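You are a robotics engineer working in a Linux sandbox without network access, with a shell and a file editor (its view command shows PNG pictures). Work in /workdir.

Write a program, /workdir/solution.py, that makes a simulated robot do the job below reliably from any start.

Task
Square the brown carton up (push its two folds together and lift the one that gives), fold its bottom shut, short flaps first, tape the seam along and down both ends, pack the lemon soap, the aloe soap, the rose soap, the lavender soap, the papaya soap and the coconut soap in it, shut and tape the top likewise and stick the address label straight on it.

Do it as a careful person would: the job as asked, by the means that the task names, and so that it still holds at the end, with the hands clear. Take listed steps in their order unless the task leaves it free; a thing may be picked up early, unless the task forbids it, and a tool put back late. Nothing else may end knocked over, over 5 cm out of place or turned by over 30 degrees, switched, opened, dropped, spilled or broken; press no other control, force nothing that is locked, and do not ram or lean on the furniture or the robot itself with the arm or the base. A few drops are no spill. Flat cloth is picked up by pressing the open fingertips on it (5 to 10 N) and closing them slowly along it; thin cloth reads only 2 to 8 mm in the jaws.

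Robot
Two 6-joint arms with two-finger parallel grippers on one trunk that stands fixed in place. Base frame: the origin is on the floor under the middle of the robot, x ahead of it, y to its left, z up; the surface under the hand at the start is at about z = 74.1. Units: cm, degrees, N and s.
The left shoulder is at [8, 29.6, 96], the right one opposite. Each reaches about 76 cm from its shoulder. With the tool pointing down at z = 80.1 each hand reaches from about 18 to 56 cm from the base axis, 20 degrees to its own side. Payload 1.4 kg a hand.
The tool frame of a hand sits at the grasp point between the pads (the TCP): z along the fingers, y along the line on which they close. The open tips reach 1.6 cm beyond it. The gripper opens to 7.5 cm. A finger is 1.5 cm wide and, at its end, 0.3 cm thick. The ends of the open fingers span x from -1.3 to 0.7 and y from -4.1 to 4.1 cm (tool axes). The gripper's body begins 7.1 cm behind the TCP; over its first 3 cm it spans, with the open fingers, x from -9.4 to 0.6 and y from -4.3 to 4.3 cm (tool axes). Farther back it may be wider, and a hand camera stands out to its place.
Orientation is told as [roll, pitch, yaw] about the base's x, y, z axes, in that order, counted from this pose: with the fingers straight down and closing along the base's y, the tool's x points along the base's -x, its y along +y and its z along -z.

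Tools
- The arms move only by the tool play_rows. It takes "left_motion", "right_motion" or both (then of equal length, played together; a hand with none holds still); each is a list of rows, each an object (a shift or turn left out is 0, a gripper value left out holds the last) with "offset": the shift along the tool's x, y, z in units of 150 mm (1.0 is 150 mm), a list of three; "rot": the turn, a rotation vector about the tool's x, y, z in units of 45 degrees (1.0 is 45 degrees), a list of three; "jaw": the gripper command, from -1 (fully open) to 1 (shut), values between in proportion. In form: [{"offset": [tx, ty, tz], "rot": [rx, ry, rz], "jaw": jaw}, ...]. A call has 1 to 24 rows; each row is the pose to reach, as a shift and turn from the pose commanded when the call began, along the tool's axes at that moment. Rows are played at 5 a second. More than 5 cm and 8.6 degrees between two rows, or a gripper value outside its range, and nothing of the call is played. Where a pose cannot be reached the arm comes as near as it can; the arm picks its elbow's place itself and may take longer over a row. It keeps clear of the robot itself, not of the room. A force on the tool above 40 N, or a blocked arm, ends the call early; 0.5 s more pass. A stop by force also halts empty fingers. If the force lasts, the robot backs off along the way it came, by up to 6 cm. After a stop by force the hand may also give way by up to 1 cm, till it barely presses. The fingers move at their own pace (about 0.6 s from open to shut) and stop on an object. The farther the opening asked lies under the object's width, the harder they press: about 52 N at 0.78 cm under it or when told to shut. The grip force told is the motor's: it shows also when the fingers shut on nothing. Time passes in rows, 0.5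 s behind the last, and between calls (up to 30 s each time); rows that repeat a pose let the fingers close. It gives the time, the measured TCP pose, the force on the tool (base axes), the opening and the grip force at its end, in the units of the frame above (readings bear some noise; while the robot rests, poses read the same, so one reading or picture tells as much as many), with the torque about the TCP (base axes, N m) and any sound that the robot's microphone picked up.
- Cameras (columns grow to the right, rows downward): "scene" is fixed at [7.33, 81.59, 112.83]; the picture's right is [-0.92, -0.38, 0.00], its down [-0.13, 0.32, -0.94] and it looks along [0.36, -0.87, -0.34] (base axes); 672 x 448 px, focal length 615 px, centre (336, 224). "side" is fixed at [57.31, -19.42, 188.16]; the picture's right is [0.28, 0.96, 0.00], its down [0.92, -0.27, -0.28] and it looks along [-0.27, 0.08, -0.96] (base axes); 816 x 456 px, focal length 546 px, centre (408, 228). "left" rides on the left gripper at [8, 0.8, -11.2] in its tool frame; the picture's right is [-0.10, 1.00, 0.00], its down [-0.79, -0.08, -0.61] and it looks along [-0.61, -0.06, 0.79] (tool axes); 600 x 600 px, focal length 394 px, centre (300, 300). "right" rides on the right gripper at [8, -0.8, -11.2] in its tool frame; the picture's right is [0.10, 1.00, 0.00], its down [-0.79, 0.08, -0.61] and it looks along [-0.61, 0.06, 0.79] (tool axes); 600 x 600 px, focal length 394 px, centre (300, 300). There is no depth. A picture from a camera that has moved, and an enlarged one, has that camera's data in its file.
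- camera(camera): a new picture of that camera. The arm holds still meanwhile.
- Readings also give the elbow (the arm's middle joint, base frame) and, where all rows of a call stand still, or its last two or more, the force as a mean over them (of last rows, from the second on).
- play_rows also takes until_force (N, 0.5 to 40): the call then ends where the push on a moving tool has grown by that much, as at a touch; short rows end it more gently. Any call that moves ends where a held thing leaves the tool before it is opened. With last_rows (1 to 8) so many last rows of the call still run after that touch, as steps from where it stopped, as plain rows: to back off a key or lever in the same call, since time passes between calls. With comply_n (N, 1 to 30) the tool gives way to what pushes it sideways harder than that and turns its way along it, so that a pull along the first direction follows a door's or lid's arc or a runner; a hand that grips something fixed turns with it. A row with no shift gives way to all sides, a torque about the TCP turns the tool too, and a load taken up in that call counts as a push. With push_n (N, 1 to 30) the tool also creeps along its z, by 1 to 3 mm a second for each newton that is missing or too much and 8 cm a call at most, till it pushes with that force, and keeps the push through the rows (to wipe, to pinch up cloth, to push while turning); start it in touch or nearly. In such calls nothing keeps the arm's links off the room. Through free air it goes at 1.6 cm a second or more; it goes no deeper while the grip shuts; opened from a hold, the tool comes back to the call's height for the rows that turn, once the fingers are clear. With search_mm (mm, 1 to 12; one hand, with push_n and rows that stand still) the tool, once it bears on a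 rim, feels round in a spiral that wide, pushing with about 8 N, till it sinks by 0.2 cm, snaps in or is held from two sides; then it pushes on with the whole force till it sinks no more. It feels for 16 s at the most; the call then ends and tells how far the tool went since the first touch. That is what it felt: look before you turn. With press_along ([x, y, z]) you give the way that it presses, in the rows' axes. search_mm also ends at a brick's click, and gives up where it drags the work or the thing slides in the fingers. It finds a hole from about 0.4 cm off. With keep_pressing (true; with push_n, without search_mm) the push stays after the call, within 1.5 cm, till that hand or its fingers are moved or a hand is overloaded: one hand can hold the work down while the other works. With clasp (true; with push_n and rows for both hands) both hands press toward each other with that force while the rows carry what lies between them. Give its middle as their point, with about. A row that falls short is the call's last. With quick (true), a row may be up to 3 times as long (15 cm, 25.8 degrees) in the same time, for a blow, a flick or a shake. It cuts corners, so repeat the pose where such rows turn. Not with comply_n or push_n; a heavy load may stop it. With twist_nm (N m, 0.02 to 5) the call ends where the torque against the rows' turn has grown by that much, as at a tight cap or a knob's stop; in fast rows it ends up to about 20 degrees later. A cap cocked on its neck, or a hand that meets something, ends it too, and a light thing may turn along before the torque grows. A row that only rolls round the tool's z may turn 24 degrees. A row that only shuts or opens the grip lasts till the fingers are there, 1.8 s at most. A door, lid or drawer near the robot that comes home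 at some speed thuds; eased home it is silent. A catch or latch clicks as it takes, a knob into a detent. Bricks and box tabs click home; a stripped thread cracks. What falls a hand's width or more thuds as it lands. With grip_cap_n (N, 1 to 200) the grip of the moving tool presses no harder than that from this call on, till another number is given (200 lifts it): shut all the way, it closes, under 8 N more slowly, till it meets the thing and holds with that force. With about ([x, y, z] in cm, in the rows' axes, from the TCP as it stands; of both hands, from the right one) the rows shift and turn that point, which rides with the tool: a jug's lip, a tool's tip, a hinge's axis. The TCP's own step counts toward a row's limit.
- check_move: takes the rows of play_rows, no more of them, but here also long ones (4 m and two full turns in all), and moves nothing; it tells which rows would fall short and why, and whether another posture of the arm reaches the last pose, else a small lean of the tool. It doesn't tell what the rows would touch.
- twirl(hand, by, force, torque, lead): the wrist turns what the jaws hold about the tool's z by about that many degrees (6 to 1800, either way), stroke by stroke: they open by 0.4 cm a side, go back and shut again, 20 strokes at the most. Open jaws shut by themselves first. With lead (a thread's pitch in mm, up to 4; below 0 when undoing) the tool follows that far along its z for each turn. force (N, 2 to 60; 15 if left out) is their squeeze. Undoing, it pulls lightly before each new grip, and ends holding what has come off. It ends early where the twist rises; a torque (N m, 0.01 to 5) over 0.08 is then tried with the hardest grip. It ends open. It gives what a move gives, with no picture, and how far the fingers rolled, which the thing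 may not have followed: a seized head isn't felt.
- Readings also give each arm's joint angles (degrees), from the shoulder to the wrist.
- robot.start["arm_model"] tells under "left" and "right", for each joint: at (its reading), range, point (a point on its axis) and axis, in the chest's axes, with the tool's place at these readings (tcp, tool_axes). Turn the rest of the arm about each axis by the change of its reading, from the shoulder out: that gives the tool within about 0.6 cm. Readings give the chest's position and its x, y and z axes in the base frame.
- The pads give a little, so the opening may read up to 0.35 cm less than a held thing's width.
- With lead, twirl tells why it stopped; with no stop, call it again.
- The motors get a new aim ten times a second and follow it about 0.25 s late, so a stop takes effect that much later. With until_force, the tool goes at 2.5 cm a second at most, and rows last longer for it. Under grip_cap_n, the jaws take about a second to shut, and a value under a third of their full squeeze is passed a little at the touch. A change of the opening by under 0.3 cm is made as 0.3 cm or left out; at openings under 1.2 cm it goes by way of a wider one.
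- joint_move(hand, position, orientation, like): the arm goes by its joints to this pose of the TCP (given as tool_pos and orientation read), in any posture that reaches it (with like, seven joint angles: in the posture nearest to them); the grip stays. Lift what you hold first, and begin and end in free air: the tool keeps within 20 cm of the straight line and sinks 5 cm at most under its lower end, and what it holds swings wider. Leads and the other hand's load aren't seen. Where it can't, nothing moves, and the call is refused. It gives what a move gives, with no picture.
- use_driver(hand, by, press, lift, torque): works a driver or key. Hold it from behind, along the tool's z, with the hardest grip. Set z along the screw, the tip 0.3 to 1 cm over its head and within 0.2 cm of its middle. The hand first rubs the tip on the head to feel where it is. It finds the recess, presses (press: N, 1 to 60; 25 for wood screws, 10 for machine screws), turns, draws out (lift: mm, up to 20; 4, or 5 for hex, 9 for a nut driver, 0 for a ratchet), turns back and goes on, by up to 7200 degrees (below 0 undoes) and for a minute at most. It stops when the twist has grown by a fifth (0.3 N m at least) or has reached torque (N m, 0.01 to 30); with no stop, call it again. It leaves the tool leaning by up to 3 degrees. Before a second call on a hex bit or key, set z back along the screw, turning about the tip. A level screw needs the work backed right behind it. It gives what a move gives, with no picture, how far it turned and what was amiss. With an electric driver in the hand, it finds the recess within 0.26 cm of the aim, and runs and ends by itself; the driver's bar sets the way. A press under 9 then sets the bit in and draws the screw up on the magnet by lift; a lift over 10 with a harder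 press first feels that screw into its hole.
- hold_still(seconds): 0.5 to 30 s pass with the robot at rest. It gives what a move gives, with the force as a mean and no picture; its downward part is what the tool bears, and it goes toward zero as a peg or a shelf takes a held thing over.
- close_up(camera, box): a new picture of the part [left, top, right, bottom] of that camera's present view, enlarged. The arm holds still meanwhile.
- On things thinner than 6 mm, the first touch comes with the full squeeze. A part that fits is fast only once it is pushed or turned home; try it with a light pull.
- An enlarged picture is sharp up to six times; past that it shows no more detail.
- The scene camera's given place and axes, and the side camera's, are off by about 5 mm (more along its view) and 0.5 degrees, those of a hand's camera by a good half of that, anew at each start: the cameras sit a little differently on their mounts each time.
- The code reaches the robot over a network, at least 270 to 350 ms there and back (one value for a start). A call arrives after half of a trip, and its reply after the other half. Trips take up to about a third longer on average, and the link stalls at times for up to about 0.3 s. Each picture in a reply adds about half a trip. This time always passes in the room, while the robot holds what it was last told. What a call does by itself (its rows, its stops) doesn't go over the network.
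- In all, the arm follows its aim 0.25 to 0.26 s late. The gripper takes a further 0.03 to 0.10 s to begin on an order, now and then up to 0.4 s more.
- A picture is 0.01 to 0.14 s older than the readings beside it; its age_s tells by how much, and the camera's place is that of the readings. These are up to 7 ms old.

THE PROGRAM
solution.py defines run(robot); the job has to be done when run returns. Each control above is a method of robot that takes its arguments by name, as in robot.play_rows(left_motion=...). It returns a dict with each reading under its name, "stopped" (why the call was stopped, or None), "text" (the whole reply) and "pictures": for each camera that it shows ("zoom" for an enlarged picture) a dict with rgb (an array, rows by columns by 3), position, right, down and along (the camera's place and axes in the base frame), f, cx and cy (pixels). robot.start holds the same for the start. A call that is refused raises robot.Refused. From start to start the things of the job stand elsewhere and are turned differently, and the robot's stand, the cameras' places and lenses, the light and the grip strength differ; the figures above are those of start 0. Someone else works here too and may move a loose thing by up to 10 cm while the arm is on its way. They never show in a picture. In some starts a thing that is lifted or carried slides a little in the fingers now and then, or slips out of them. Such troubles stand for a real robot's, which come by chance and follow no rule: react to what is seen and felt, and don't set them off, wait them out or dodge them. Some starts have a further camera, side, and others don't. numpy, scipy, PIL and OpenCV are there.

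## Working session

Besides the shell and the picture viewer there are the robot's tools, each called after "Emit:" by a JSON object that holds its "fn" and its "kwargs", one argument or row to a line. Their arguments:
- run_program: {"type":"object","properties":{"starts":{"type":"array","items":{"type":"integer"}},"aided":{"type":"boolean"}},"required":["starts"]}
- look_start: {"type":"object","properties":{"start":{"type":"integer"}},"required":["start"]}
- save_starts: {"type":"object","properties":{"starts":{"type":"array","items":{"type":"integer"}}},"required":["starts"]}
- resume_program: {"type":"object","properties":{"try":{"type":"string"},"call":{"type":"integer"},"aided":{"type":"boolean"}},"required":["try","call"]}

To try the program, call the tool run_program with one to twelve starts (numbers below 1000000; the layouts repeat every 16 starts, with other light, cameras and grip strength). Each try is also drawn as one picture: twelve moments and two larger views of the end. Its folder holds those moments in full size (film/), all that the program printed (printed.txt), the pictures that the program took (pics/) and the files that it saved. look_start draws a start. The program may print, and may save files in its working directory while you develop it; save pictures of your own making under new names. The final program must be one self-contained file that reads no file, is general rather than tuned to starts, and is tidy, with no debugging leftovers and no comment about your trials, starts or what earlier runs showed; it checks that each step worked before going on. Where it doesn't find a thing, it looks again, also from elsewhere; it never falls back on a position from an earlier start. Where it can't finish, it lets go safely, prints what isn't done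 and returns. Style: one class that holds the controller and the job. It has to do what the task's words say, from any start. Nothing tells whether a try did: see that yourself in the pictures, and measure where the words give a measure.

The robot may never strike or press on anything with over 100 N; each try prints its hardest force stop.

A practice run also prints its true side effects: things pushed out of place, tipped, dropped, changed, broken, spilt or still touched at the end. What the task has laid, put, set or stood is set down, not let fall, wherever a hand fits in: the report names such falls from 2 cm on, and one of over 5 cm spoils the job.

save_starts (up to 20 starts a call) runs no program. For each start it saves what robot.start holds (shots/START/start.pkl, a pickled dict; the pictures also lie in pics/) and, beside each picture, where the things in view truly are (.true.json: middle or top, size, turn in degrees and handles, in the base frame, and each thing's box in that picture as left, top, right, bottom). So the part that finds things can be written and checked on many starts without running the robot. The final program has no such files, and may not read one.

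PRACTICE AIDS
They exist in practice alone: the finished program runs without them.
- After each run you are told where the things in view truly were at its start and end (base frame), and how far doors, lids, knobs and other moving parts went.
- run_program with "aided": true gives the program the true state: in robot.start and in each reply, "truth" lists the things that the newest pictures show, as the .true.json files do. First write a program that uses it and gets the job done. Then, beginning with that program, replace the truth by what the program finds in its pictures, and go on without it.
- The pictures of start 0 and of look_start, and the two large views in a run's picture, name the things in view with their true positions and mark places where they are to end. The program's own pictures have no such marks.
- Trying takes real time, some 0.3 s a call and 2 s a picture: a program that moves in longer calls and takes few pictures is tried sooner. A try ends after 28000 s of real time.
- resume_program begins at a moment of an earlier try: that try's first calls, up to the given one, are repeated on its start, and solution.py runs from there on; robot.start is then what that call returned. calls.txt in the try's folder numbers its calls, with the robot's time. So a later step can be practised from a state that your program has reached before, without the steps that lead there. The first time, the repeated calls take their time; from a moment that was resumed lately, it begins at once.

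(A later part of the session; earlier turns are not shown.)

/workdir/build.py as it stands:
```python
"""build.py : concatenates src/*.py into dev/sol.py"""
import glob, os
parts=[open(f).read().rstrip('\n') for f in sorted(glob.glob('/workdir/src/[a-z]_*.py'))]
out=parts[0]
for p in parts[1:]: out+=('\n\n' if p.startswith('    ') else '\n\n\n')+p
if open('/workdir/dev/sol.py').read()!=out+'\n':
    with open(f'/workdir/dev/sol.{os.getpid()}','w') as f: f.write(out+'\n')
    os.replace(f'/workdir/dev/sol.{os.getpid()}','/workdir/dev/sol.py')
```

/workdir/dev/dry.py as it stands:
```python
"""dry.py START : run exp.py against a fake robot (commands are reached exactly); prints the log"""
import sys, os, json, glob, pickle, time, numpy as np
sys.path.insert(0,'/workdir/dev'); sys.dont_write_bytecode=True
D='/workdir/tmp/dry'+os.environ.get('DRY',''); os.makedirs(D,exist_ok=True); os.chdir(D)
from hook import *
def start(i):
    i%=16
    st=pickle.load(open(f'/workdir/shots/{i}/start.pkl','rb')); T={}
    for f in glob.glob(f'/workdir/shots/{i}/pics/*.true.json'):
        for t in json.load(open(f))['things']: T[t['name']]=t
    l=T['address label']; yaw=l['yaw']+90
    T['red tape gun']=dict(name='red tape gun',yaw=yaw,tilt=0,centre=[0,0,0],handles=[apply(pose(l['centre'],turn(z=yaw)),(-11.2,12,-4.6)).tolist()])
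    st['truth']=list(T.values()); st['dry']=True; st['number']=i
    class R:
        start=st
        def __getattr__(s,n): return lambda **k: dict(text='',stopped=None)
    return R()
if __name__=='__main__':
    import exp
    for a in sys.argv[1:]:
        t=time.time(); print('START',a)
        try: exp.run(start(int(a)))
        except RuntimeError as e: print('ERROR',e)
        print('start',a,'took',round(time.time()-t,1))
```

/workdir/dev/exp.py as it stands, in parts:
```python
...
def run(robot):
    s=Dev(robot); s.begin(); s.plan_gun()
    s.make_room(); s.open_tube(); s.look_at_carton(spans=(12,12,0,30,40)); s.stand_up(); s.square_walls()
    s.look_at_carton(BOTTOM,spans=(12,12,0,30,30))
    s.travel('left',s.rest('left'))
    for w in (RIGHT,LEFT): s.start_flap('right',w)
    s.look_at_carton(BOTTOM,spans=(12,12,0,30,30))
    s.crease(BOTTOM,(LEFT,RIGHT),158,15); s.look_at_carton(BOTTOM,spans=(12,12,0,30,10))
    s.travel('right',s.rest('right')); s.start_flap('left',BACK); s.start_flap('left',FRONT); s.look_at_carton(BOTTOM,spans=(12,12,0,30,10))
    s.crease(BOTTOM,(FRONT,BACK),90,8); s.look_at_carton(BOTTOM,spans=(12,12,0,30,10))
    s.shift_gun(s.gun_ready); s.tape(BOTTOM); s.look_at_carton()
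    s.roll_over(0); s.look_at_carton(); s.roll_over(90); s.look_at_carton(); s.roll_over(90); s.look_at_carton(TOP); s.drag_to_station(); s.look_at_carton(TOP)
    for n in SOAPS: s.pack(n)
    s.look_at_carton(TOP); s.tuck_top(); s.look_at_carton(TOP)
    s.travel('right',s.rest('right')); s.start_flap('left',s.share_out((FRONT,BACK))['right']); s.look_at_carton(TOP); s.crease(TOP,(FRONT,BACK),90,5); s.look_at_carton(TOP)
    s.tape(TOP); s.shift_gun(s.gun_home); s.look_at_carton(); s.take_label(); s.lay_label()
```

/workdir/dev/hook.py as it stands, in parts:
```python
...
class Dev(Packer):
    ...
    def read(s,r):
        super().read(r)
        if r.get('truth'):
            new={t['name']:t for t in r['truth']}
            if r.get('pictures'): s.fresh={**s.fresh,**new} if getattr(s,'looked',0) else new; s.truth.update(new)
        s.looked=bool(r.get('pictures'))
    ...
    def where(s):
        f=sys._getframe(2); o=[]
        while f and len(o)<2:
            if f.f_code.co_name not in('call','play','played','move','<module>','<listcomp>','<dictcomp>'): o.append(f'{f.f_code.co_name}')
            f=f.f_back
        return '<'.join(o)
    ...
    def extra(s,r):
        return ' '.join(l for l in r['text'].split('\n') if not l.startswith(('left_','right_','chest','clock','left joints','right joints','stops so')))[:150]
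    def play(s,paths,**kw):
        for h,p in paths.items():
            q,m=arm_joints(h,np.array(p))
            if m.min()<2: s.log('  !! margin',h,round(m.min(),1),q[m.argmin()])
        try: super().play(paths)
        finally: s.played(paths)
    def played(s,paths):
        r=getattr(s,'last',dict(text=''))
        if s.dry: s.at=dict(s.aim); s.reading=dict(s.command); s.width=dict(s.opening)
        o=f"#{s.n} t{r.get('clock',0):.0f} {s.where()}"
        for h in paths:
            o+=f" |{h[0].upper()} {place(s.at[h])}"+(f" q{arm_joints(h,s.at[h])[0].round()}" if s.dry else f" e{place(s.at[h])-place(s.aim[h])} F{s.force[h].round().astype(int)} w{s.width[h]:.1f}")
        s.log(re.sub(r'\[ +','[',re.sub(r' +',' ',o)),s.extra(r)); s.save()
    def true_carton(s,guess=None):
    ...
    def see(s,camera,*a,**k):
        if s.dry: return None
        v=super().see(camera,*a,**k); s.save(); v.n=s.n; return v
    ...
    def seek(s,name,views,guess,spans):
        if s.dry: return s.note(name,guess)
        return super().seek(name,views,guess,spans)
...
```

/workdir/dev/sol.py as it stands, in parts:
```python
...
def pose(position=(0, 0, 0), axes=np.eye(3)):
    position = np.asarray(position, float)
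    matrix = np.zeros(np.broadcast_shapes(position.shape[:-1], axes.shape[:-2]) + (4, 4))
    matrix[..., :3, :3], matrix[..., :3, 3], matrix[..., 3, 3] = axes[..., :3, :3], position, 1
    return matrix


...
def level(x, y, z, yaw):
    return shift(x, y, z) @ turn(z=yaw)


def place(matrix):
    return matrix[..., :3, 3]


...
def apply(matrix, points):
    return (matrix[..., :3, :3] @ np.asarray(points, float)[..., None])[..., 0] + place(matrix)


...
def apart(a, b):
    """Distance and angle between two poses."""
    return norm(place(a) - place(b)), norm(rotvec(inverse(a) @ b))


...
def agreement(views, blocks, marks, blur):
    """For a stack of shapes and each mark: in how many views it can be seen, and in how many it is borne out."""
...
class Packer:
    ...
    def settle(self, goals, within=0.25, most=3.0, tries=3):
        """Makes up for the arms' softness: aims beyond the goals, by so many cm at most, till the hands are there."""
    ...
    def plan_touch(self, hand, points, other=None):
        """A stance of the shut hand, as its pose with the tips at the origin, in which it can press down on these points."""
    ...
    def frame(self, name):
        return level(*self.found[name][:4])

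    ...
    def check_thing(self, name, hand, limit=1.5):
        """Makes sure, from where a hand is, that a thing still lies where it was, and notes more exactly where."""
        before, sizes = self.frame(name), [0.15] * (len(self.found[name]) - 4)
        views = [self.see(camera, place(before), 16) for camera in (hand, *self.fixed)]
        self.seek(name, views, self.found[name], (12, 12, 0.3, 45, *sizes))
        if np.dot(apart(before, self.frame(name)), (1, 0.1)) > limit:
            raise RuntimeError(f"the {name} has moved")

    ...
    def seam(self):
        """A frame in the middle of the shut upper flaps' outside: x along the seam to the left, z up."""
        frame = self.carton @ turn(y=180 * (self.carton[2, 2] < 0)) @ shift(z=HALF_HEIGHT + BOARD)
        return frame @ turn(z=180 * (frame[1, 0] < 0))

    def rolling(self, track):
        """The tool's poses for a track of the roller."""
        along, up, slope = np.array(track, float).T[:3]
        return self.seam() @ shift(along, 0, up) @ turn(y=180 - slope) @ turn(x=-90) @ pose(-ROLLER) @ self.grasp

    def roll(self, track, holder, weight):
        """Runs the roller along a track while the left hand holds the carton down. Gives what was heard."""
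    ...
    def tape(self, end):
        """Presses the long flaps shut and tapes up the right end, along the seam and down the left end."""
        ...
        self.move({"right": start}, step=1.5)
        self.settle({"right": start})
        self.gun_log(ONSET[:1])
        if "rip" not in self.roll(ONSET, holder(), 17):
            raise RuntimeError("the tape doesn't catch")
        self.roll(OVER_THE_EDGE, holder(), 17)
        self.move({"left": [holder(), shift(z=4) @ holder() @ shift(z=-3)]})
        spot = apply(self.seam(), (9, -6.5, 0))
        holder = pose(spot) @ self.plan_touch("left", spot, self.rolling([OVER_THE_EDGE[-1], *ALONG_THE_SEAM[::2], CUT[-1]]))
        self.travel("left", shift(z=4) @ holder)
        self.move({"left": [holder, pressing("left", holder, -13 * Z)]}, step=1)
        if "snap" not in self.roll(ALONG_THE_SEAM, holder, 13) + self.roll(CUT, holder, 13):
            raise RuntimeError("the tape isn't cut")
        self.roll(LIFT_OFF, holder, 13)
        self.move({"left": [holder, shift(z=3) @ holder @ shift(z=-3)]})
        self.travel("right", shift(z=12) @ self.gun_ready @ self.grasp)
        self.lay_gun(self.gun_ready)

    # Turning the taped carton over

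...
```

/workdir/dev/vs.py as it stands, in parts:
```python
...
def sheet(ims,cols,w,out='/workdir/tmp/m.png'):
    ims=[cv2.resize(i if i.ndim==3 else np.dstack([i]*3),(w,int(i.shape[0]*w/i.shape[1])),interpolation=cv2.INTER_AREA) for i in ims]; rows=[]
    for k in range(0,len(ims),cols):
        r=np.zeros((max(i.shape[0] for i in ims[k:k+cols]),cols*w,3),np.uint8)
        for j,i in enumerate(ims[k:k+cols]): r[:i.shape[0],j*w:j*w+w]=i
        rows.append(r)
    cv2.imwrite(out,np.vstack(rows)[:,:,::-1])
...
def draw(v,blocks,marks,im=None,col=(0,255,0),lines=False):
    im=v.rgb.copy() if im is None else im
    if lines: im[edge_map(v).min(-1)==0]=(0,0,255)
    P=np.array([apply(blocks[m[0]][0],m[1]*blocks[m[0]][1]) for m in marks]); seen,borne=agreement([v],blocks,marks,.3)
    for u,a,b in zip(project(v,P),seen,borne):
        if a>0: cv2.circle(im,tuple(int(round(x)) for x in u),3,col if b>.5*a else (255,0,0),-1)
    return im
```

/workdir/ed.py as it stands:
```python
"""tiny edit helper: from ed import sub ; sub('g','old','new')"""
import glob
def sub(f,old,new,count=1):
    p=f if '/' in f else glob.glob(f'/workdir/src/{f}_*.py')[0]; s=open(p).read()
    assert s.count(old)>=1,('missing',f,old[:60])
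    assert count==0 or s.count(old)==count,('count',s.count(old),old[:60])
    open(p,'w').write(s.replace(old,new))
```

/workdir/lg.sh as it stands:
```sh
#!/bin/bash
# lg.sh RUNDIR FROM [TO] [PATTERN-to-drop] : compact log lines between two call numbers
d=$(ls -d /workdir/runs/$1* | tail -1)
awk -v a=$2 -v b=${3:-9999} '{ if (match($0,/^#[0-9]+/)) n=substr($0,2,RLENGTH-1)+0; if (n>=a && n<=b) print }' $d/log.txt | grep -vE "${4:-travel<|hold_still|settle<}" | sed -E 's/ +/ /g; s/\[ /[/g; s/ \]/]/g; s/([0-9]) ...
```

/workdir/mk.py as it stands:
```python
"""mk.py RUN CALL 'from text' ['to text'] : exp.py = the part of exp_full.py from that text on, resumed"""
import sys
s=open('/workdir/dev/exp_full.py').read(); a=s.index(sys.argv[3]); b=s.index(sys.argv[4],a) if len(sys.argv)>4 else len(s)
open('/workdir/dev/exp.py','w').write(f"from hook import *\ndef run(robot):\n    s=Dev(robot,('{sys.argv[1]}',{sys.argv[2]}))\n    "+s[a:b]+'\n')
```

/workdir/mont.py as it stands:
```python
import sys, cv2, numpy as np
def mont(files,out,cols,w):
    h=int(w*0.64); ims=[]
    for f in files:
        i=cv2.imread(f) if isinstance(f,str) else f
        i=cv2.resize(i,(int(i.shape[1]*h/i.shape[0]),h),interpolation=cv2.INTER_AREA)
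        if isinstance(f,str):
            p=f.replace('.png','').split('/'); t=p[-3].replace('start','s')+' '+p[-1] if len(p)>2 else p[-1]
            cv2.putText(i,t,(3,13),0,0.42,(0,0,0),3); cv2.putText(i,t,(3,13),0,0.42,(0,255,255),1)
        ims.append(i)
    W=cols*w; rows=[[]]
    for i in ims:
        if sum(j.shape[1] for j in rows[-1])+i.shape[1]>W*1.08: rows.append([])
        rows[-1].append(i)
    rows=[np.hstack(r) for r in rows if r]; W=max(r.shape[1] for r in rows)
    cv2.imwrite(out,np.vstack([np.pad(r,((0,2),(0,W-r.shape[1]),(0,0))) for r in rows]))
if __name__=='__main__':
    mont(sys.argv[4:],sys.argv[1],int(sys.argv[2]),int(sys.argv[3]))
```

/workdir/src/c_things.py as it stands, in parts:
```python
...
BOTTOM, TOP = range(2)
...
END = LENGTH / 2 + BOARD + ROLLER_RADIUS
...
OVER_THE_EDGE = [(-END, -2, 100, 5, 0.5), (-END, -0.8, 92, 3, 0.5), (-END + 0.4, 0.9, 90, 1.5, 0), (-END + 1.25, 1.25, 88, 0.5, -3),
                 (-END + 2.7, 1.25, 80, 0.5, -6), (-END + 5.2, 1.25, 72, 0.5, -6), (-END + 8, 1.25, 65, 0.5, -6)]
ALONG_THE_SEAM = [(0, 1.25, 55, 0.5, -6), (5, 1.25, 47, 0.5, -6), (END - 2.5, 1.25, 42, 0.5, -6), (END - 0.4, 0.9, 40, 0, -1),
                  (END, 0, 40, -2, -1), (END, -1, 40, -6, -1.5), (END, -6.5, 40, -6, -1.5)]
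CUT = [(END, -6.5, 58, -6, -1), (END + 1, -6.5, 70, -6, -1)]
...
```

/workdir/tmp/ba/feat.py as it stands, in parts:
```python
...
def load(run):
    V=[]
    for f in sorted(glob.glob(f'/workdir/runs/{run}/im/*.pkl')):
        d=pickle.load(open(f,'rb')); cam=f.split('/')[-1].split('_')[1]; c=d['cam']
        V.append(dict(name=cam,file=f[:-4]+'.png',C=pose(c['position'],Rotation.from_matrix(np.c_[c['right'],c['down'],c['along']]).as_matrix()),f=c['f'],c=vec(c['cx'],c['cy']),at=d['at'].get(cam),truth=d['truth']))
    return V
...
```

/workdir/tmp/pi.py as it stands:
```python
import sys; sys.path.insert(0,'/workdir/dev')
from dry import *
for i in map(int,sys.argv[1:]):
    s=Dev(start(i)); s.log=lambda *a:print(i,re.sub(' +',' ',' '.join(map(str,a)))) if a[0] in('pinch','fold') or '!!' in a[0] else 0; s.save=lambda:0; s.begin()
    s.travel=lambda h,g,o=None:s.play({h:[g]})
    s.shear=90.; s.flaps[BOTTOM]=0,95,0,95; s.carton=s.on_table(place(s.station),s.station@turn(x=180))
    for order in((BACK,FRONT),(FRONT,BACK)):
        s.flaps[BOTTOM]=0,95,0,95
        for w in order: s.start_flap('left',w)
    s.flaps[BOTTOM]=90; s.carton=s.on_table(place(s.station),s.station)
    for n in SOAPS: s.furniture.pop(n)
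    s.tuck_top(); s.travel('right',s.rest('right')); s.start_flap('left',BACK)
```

```bash
cd /workdir && python3 - <<'E'
from ed import sub
sub('h',"(-60, 60), (-1, 1)]","(-78, 78), (-1, 1)]")
E
export OMP_NUM_THREADS=1; python3 tmp/pi.py 3 | grep pinch; python3 mk.py 059_start21 184 "s.travel('right',s.rest('right')); s.start_flap('left',BACK)"
```

```text
3 pinch left 2 m21@3[ 44. -0. 154. -53. 93. -56.] carton 1.7 [ 8.5 70.7 1. ] 1.3
3 pinch left 0 m24@0[ 51. -15. 151. -35. 85. -1.] carton 0.7 [ -8.5 -78. -0.2] 1.6
3 pinch left 0 m29@3[ 25. 6. 146. -47. 45. 46.] carton 1.8 [ -8.5 -71.7 -0.7] 1.2
3 pinch left 2 m27@3[ 49. -1. 148. -40. 106. -54.] carton 0.2 [ 8.5 60.6 0.4] 2.5
3 pinch left 0 m10@3[ 50. 26. 155. -78. 108. -61.] carton -0.0 [ 8.5 62.3 0.3] 6.9
3 pinch left 2 m24@0[ 52. -2. 151. -36. 86. -2.] carton 0.1 [ -8.5 -66.7 -0.3] 1.7
```

Emit:
{"fn": "resume_program", "kwargs": {
  "try": "059_start21",
  "call": 184,
  "aided": true
}}

```text
start 21: the program crashed; ended at 1005 s after 285 calls; force stops 0; side effects: none; picture: runs/061_start21/film.png
truly, at the start (base frame, cm): brown carton middle [44.4, -14.1, 75.0], turned -109.0 degrees; lemon soap middle [59.7, 28.3, 77.4], turned -178.0 degrees; brown carton inside top [40.2, -12.6, 83.2], turned -109.0 degrees; aloe soap middle [50.2, 28.0, 77.4], turned -178.0 degrees; rose soap middle [60.0, 18.2, 77.4], turned -178.0 degrees; lavender soap middle [50.5, 17.9, 77.4], turned -178.0 degrees; papaya soap middle [60.3, 8.2, 77.4], turned -178.0 degrees; coconut soap middle [50.8, 7.9, 77.4], turned -178.0 degrees; address label middle [45.0, -67.9, 83.4], turned -80.0 degrees; brown carton front bottom flap middle [35.8, -11.0, 75.0], turned to 0.0 degrees (shut 90.0,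 open 0.0); brown carton left bottom flap middle [37.2, -8.3, 75.7], turned to 0.0 degrees (shut 90.0, open 0.0); brown carton back bottom flap middle [30.5, -26.1, 75.9], turned to 0.0 degrees (shut 90.0, open 0.0); brown carton left wall middle [45.4, -11.2, 75.7], turned to 2.0 degrees (shut 90.0, open 0.0); brown carton right bottom flap middle [29.8, -29.1, 75.3], turned to -0.0 degrees (shut 90.0, open 0.0); brown carton back wall middle [39.1, -29.2, 75.9], turned to 178.0 degrees (shut 90.0, open 0.0); brown carton right wall middle [38.1, -32.0, 75.3], turned to 2.0 degrees (shut 90.0, open 0.0)
truly, at the end (base frame, cm): brown carton middle [46.3, -5.1, 80.1], turned -63.0 degrees; lemon soap middle [45.2, -13.6, 77.0], turned 28.0 degrees; aloe soap middle [39.8, -16.6, 77.0], turned 27.0 degrees; rose soap middle [60.0, 18.2, 77.4], turned -178.0 degrees; lavender soap middle [50.5, 17.9, 77.4], turned -178.0 degrees; papaya soap middle [60.3, 8.2, 77.4], turned -178.0 degrees; coconut soap middle [50.8, 7.9, 77.4], turned -178.0 degrees; address label middle [45.0, -67.9, 83.4], turned -80.0 degrees; soap board middle [55.2, 18.7, 75.4], turned -178.0 degrees; brown carton back top flap middle [32.0, -12.9, 89.2], turned to 1.0 degrees (shut 90.0, open 0.0); brown carton right top flap middle [44.3, -19.0, 88.8], turned to -1.2 degrees (shut 90.0, open 0.0); brown carton back wall middle [31.9, -12.9, 80.1], turned to 91.5 degrees (shut 90.0, open 0.0); brown carton right wall middle [44.2, -18.9, 80.1], turned to 88.5 degrees (shut 90.0, open 0.0); brown carton front top flap middle [46.3, -5.1, 89.2], turned to -0.3 degrees (shut 90.0, open 0.0); brown carton right bottom flap middle [42.3, -15.4, 75.4], turned to 90.0 degrees (shut 90.0, open 0.0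); brown carton left top flap middle [33.9, 1.0, 88.8], turned to -0.8 degrees (shut 90.0, open 0.0)
truly, parts that move: brown carton front bottom flap turns from 90 (shut) to 0 (open) degrees: 0 at the start, 0 to 90.6 on the way, 90.3 at the end; brown carton left bottom flap turns from 90 (shut) to 0 (open) degrees: 0 at the start, 0 to 97.5 on the way, 94 at the end; brown carton back bottom flap turns from 90 (shut) to 0 (open) degrees: 0 at the start, 0 to 90.5 on the way, 90.3 at the end; brown carton left wall turns from 90 (shut) to 0 (open) degrees: 2 at the start, 2 to 91.2 on the way, 88.5 at the end; brown carton right bottom flap turns from 90 (shut) to 0 (open) degrees: -0 at the start, -0 to 93.9 on the way, 90 at the end; brown carton back wall turns from 90 (shut) to 0 (open) degrees: 178 at the start, 88.8 to 178 on the way, 91.5 at the end; brown carton right wall turns from 90 (shut) to 0 (open) degrees: 2 at the start, 2 to 88.6 on the way, 88.5 at the end; brown carton left top flap turns from 90 (shut) to 0 (open) degrees: -0.9 at the start, -0.9 to -0.8 on the way, -0.8 at the end
Traceback (most recent call last):
  File "solution.py", line 5, in run
    exp.run(robot)
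    ~~~~~~~^^^^^^^
  File "/workdir/dev/exp.py", line 8, in run
    for n in SOAPS: s.pack(n)
                    ~~~~~~^^^
  File "/workdir/dev/sol.py", line 1613, in pack
    self.settle({"left": moved @ take}, tries=1)
    ~~~~~~~~~~~^^^^^^^^^^^^^^^^^^^^^^^^^^^^^^^^^
  File "/workdir/dev/sol.py", line 768, in settle
    self.move(aims, step=1.0)
    ~~~~~~~~~^^^^^^^^^^^^^^^^
  File "/workdir/dev/sol.py", line 755, in move
    self.play({hand: [*path] + [path[-1]] * rest for hand, path in paths.items()})
    ~~~~~~~~~^^^^^^^^^^^^^^^^^^^^^^^^^^^^^^^^^^^^^^^^^^^^^^^^^^^^^^^^^^^^^^^^^^^^^
  File "/workdir/dev/hook.py", line 45, in play
    try: super().play(paths)
         ~~~~~~~~~~~~^^^^^^^
  File "/workdir/dev/sol.py", line 731, in play
    raise RuntimeError(f"the {hand} arm can't reach that far")
RuntimeError: the left arm can't reach that far
```

```bash
cd /workdir && ./lg.sh 061 184 999 'travel<|hold_still|settle<|steer<|grip<|_gun<|leave_flap|start_flap|^pinch|^fold|^clasp|roll_over' | sed -E 's/ w0.0//g; s/ t[0-9]+ / /' | cut -c1-190
```

```text
#189 FIT q0.80 C[39.5 -9.5 87.6] u118 sh88 bot[2 98 0 94] err[0.1 0 0] 0.4 sh0
#195 shot scene twisted: C[39.2 -9.9 88.2] u118 z[0 1.5 -57.3] sh88 bot[0 97 52 94] top[? -1 ? ?] 
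#203 FIT q0.79 C[39.6 -9.5 87.6] u118 sh88 bot[2 98 30 94] err[0.2 0.1 0] 0.4 sh1
#210 shot scene twisted: C[39.6 -9.7 88] u118 z[-0.4 -0.2 -57.3] sh90 bot[53 97 28 94] top[? -1 ? ?] 
#220 FIT q0.83 C[40 -9.5 87.6] u118 sh88 bot[30 97 28 92] err[0.2 0.1 0] 0.6 sh0 f[1 0 0 -1]
#227 FIT q0.85 C[40 -9.5 87.6] u118 sh88 bot[30 97 28 92] err[0.2 0 0] 0.6 sh0
#240 shot scene bent: C[39.7 -9.7 87.9] u119 z[-0.1 0.1 -57.3] sh88 bot[82 97 88 94] 
#242 unfold<crease |R [35.9 -11.2 102.7] e[0.1 -0.2 -0.7] F[1 -1 0] |L [42.4 -4.9 101.2] e[0 -0.1 -1] F[-1 1 -2] 
#249 FIT q0.84 C[39.8 -9.8 87.6] u119 sh89 bot[49 98 52 92] err[0.2 -0.1 0.1] 0.1 sh0 f[1 0 0 -2]
#254 SEEK gun [32.3 -57.7 78.1 10.6] q0.97 err[0 -0.1 -0.3] 0.6
#266 SEEK gun [32.4 -58.7 78.3 31.7] q0.94 err[-0.1 -0.2 -0.1] 0.7
#271 SEEK gun [32.5 -58.6 78.4 30.5] q0.98 err[0 -0.1 0] -0.5
#276 tape |R [34.6 -57.4 91.8] e[0.2 0.1 -0.8] F[0 0 -4] w2.2 
#280 FIT q0.84 C[39.7 -9.6 87.6] u119 sh89 bot[49 98 52 92] err[0.1 0 0.1] 0.3 sh0
#282 tape |L [36.3 -4 94.3] e[4.2 -4.8 7.9] F[-3 3 19] w7.4 
#285 FIT q0.86 C[39.8 -9.5 87.6] u119 sh89 bot[90 90 90 90] err[0.2 0.2 0.1] 0.4 sh0
#287 tape |R [52 -31.5 105.4] e[0.1 -0.2 0.7] F[1 0 -4] w2.2 
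#289 GUN [-14.6 -7 110 0 0] roller [-14.5 -0.3 -6.6] believed [-14.6 0.1 -7] slope 109 axis [-0.6 -1.9] carton moved [-0.2 -0.2 -0.1] 0
#290 roll<tape |R [50.8 -29.6 106.4] e[2.7 -4.1 0.4] F[4 -6 -5] w2.2 |L [36.3 -4.1 94.3] e[3.4 -3.8 7.8] F[-4 5 20] w7.4 heard: rip
#291 GUN [-12.6 -4 110 7 1] roller [-12.6 0.3 -4.9] believed [-11.6 0.7 -4.8] slope 110 axis [0.8 -0.1] carton moved [-0.2 -0.2 -0.1] 0
#293 roll<tape |R [39.2 -8.6 114.1] e[0.8 -0.4 4.6] F[0 0 0] w2.2 |L [36.3 -3.9 94] e[4.8 -5.5 8.4] F[-2 3 19] w7.5 heard: rip, rip, rip
#294 GUN [-4.6 1.2 65 0.5 -6] roller [-4.6 0.6 0.9] believed [-4.8 1.1 0.5] slope 65 axis [0.9 0] carton moved [-0.2 -0.2 -0.1] 0
#295 tape |L [35.9 -3.1 99.8] e[-0.3 -0.1 -0.8] F[0 -1 -1] w7.5 
touch left [-9 -41.4 110] 2.5
#297 tape |L [41.2 2.5 94.4] e[1 -2.5 6.3] F[-1 0 14] 
#300 roll<tape |R [28.8 9.9 103.5] e[0.1 -0.7 2.8] F[0 2 5] w2.2 |L [41.1 2.6 94.3] e[1.8 -3.3 6.7] F[0 -4 12] 
#301 GUN [12.6 -6.5 40 -6 -1.5] roller [3.8 3.5 0.9] believed [3.6 3.9 0.7] slope 18 axis [6.6 3] carton moved [-0.2 -0.2 -0.1] 0
#302 roll<tape |R [33.4 0.9 110.4] e[0.5 -1.1 5.6] F[-2 1 12] w2.3 |L [41.1 2.6 94.3] e[1.8 -3.3 6.7] F[1 -3 13] 
#303 GUN [13.6 -6.5 70 -6 -1] roller [-0.5 3.8 0.9] believed [0.3 2.9 -0.3] slope 43 axis [9.3 2] carton moved [-0.2 -0.2 -0.1] 0
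#305 roll<tape |R [30 8.9 120.8] e[-0.1 0 -0.2] F[0 -1 -5] w2.2 |L [41.2 2.4 94.3] e[1 -2.5 6.2] F[-1 1 13] 
#306 GUN [16.6 7 70 0 0] roller [17.3 0.9 6.8] believed [16.6 0.1 6.8] slope 70 axis [0.7 1.1] carton moved [-0.2 -0.2 -0.1] 0
#307 tape |L [41.6 4.1 98.8] e[-0.1 -0.2 -0.8] F[-1 0 0] 
#318 SEEK gun [32.4 -58.3 78.3 29.7] q0.98 err[0 -0.1 -0.1] -1.3
#324 FIT q0.75 C[39.8 -9.6 87.6] u119 sh89 bot[90 90 90 90] err[0.2 0.1 0.1] 0.2 sh0
#331 FIT q0.75 C[39.8 -9.7 87.6] u119 sh89 bot[90 90 90 90] err[0.2 0.1 0.1] 0.2 sh0
#336 shot scene over: C[40.9 -10 89.1] u92 z[-1.2 -0.4 -57.3] sh88 bot[90 97 ? 94] top[? -1 ? 0] 
#344 FIT q0.79 C[41.3 -10 87.6] u91 sh89 bot[90 90 90 90] err[0.2 0 0.1] 0.7 sh0
#351 FIT q0.74 C[41.3 -10 87.6] u91 sh89 bot[90 90 90 90] err[0.2 0 0.1] 0.6 sh0
#357 shot scene over: C[44.9 -10.1 84.4] u91 z[-1.1 -57.3 1.2] sh88 bot[90 96 ? 93] top[? -1 ? 0] 
#365 FIT q0.88 C[45.3 -10.1 82.9] u91 z[0 -57.3 0] sh89 bot[90 90 90 90] err[0.2 -0.1 0] 0.6 sh0
#372 FIT q0.83 C[45.1 -10 82.9] u91 z[0 -57.3 0] sh89 bot[90 90 90 90] err[0.1 0 0] 0.1 sh0
#378 shot scene over: C[41 -10 81.6] u91 z[-1.6 4.3 57.1] sh88 bot[90 95 ? 92] top[? -1 ? 0] 
#386 FIT q0.84 C[41.3 -10.2 80] u91 sh89 bot[90 90 90 90] top[-2 -3 2 0] err[0.2 -0.2 0.2] 0.3 sh0 f[-1 -3 1 0]
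#392 FIT q0.85 C[41.2 -10.1 80] u91 sh89 bot[90 90 90 90] top[-2 -3 2 0] err[0.1 -0.2 0.2] 0.2 sh0
#397 drag_to_station |L [28.3 -5.1 91.2] e[0.2 0.3 0.1] F[0 1 0] w0.3 
#406 FIT q0.83 C[39.1 -9 80] u117 sh89 bot[90 90 90 90] top[-2 -1 3 0] err[0.2 -0.2 0.2] 0.2 sh0 f[-2 -1 2 0]
carry lemon [-2 19.7 9 0.8 3.3 -6.7 -1 2 3.9 -6.1] 3.5
#411 SEEK lemon [59.8 28.1 78.6 -87.9 4.5] q0.53 err[0.2 -0.3 0.1] 0.1
#414 SEEK lemon [59.8 28.2 78.5 -89.6 4.5] q0.69 err[0.2 -0.3 0] -1.6
#417 SEEK lemon [59.8 28.3 78.4 -88.4 4.5] q0.76 err[0.2 -0.1 -0.1] -0.4
#418 pack |L [46.5 40.2 86.9] e[0.2 0.1 0.5] F[0 1 1] w6.7 
#421 pack |L [59.7 25.7 84.8] e[0 0.1 -0.6] F[1 0 -1] w4.6 
#437 pack |L [42.6 -9.4 96.6] e[0.1 0.1 -1.3] F[0 0 -1] w5.5 
#438 shot left packed: C[39.1 -9 80.1] u117 z[0 -0.1 57.3] sh88 bot[90 ? ? ?] top[0 -1 1 0] 
carry aloe [-2 20.1 0 0.7 1.9 8.2 -0.9 1.7 8.3 5.4] 3.2
#443 SEEK aloe [50.3 28.2 78.6 -89.7 4.4] q0.96 err[0.2 0 0.1] -1.7
#444 pack |L [50.4 25.3 78.3] e[0.3 -0.3 0.6] F[1 -1 1] w6.7 
#446 pack |L [50.1 25.3 84.6] e[-0.3 0 -1] F[1 0 -2] w4.6 
#457 pack |L [37.3 -12.3 96.3] e[-0.3 -0.1 -1.4] F[-2 2 -1] w5.5 
#458 shot left packed: C[39.1 -9 80.1] u117 z[0 0.3 57.3] sh88 bot[? ? 90 ?] top[0 -1 1 -1] 
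carry rose [-2 18.3 -8.5 0.9 -2.9 -8.3 -1 2.6 11.4 -3.9] 4.3
#463 SEEK rose [60 17.8 78.7 90.4 4.6] q0.55 err[0.1 -0.5 0.2] -1.6
#465 SEEK rose [60.1 18.1 78.7 91.1 4.6] q0.70 err[0.2 -0.2 0.2] -0.9
#468 SEEK rose [60 18.3 78.7 91.2 4.5] q0.73 err[0.1 -0.1 0.2] -0.8
#469 pack |L [47 31.3 86.4] e[0.1 0.1 0.5] F[0 1 0] w6.8 
 !! margin left -60.2 [-7.1 28.7 136.9 -26.9 62.6 178.2]
```

```bash
cd /workdir && grep -i -E "snap|rip" runs/061_start21/calls.txt | head; python3 mont.py tmp/m.png 4 480 runs/061_start21/im/*tape.png runs/061_start21/im/*over.png runs/061_start21/im/*packed.png
```

```text
(no output)
```

View /workdir/tmp/m.png

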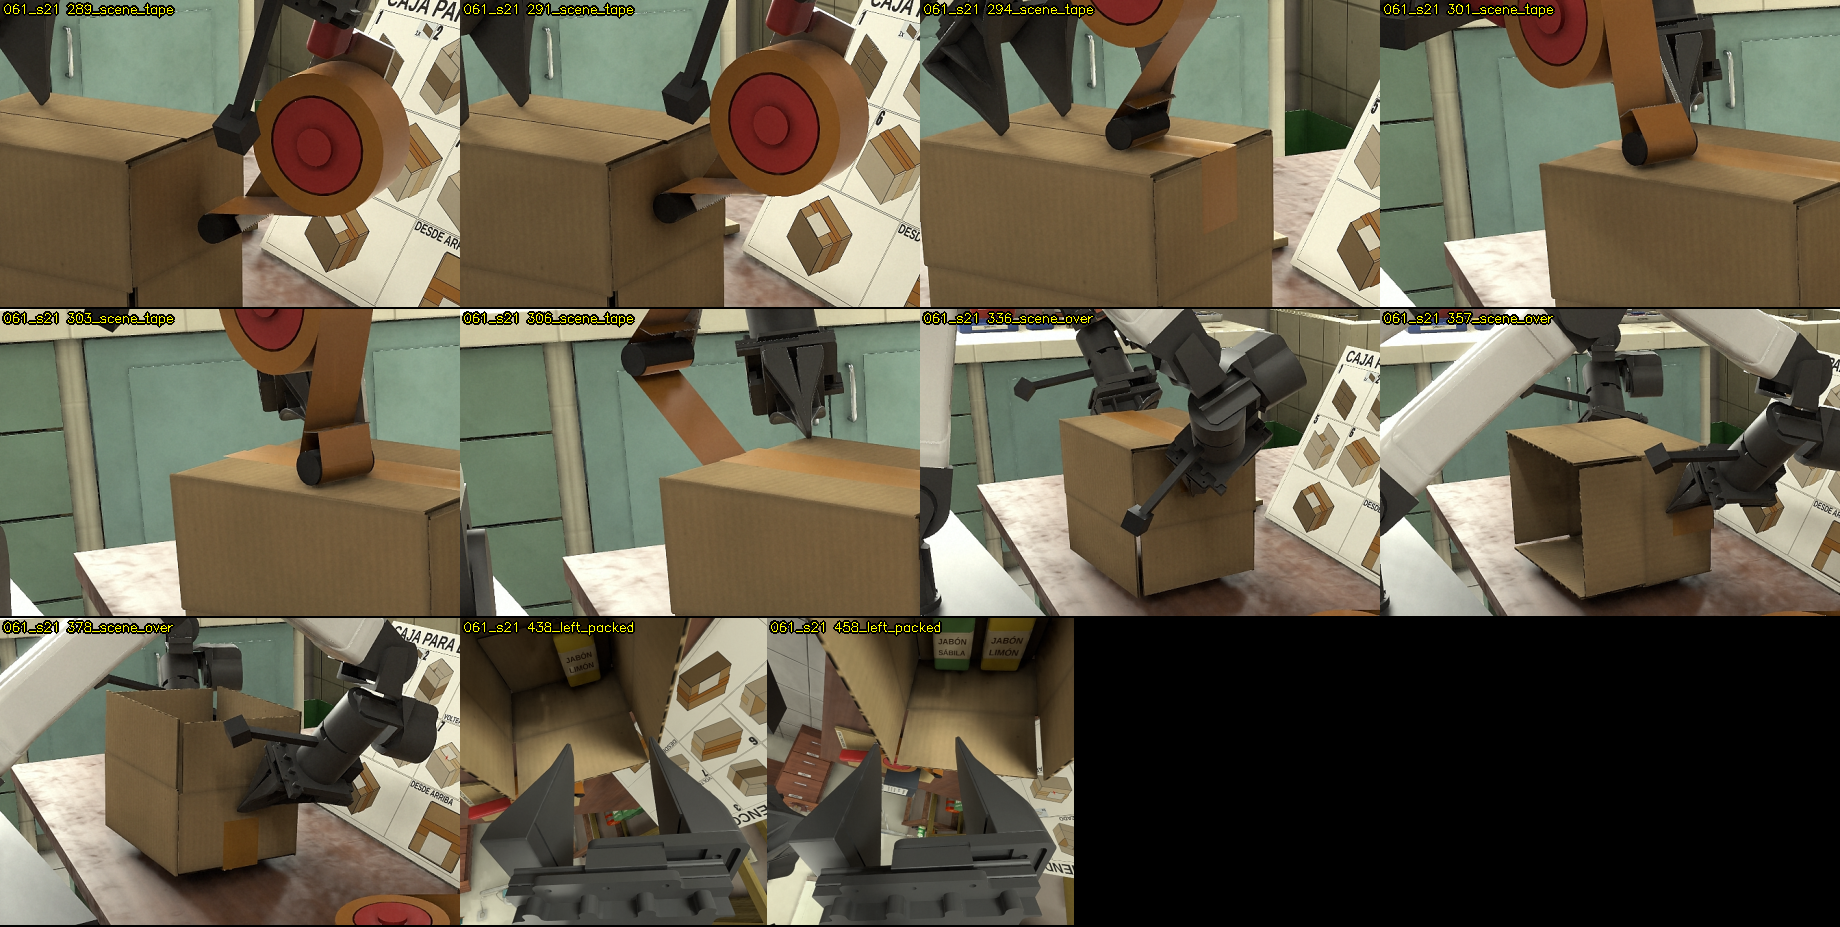

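```bash
cd /workdir && cat >> dev/vs.py <<'E'
def unpack(f):
    d=pickle.load(open(f,'rb'))
    for v in d['views']:
        v.rgb=cv2.imdecode(v.rgb,1); fr=cv2.imdecode(v.free,0).astype(np.float32); v.free=np.where(fr==255,999,fr).astype(np.float32)
    return d
E
python3 - <<'E'
import sys; sys.path.insert(0,'/workdir/dev')
from vs import *
for n in range(297,312):
    try: print(n,pickle.load(open(f'runs/061_start21/st/{n}.pkl','rb'))['heard'])
    except Exception as e: pass
ims=[]
for n in (411,463,443):
    d=unpack(f'runs/061_start21/st/seek{n}.pkl'); sh,marks=MODELS[d['name']]; B=sh(level(*d['values'][:4]),*d['values'][4:]); w=np.array([m[3] for m in marks])
    for v in d['views']:
        ims.append(draw(v,B,marks)); a,b=agreement([v],B,marks,.3); print(n,v.camera,round(a@w/w.sum(),2),round(b@w/w.sum(),2))
sheet(ims,3,560)
E
```

```text
297 
298 heard: rip, rip, rip, rip
299 heard: rip, rip, rip, ripheard: rip, rip, snap
300 heard: rip, rip, rip, ripheard: rip, rip, snap
301 
302 
303 
304 heard: rip
305 heard: rip
306 heard: rip
307 heard: rip
308 heard: ripheard: snap
309 heard: ripheard: snap
310 heard: ripheard: snap
311 heard: ripheard: snap
411 left 0.95 0.95
411 scene 0.87 0.01
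411 side 0.0 0.0
463 left 0.95 0.94
463 scene 0.87 0.04
463 side 0.03 0.03
443 left 0.95 0.95
443 scene 0.04 0.0
443 side 0.0 0.0
```

View /workdir/tmp/m.png

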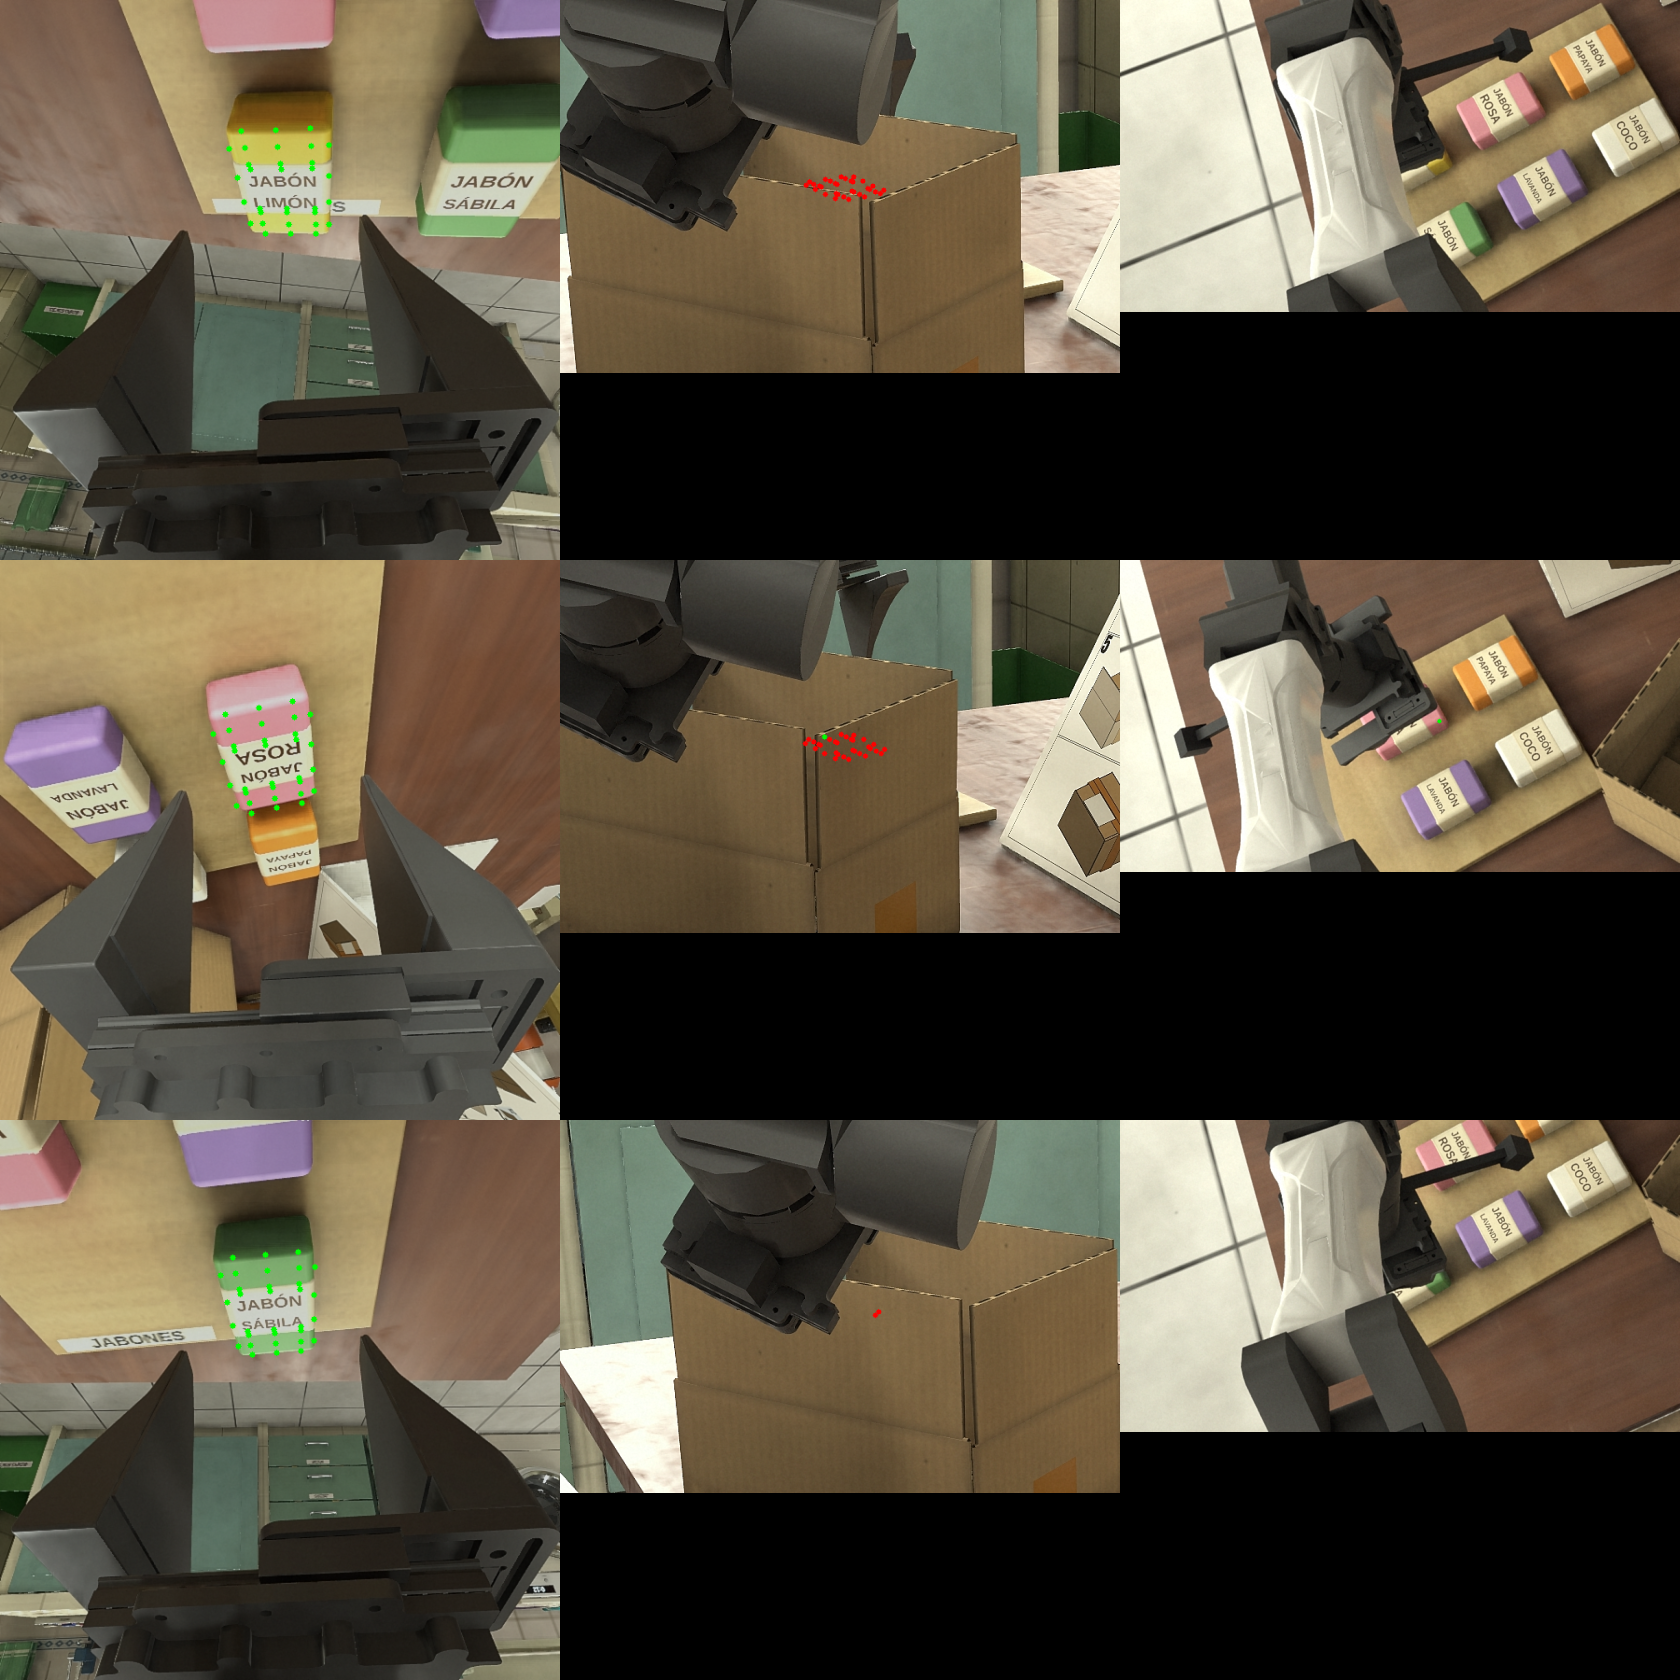

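```bash
cd /workdir && python3 - <<'E'
from ed import sub
p='/workdir/src/c_things.py'; s=open(p).read()
a=s.index("ALONG_THE_SEAM = "); b=s.index("CUT = ")
s=s[:a]+'''ALONG_THE_SEAM = [(0, 1.25, 55, 1, -6), (5, 1.25, 47, 1.5, -6), (END - 2.5, 1.25, 42, 1.5, -6), (END - 1, 1.25, 40, 2, -3)]
PAST_THE_EDGE = [(END + 0.8, 0.8, 40, 1, 0), (END + 0.5, -1.5, 40, 0, -1)]
DOWN_THE_END = [(END, -1.8, 40, -6, -1), (END, -6.5, 40, -6, -2.5)]
'''+s[b:]
open(p,'w').write(s)
sub('i','''        if "snap" not in self.roll(ALONG_THE_SEAM, holder, 13) + self.roll(CUT, holder, 13):
''','''        self.roll(ALONG_THE_SEAM, holder, 13)
        for point in PAST_THE_EDGE:
            self.roll([point], holder, 13)
            self.settle({"right": self.rolling([point])[0]}, within=0.6)
        self.roll(DOWN_THE_END[:1], holder, 13)
        self.roll(DOWN_THE_END, holder, 13)
        if "snap" not in self.roll(CUT, holder, 13):
''')
sub('i',"[OVER_THE_EDGE[-1], *ALONG_THE_SEAM[::2], CUT[-1]]","[OVER_THE_EDGE[-1], *ALONG_THE_SEAM[::2], *DOWN_THE_END, CUT[-1]]")
sub('f','''        before, sizes = self.frame(name), [0.15] * (len(self.found[name]) - 4)
        views = [self.see(camera, place(before), 16) for camera in (hand, *self.fixed)]
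        self.seek(name, views, self.found[name], (12, 12, 0.3, 45, *sizes))
        if np.dot(apart(before, self.frame(name)), (1, 0.1)) > limit:
''','''        before, tool, sizes = self.frame(name), self.aim[hand], [0.1] * (len(self.found[name]) - 4)
        self.seek(name, [self.see(hand)], self.found[name], (12, 12, 0.1, 45, *sizes))
        if np.dot(apart(before, self.frame(name)), (1, 0.1)) > limit or self.aim[hand] is not tool:
''')
sub('dev/hook.py',"""        try: super().play(paths)
""","""        s.heard0=s.heard
        try: super().play(paths)
""")
sub('dev/hook.py',"re.sub(r' +',' ',o)),s.extra(r))","re.sub(r' +',' ',o)),re.sub('heard:.*','',s.extra(r)),s.heard[len(s.heard0):].replace('heard:',';'))")
E
python3 mk.py 061_start21 297 "s.tape(BOTTOM)"; python3 - <<'E'
p='/workdir/dev/exp.py'; s=open(p).read()
s=s.replace("s.tape(BOTTOM);","""spot=apply(s.seam(),(9,-6.5,0)); holder=pose(spot)@s.plan_touch("left", spot, s.rolling([OVER_THE_EDGE[-1], *ALONG_THE_SEAM[::2], CUT[-1]]))
    s.tape(BOTTOM);""")
E
python3 mk.py 061_start21 266 "s.tape(BOTTOM)"
```

```text
(no output)
```

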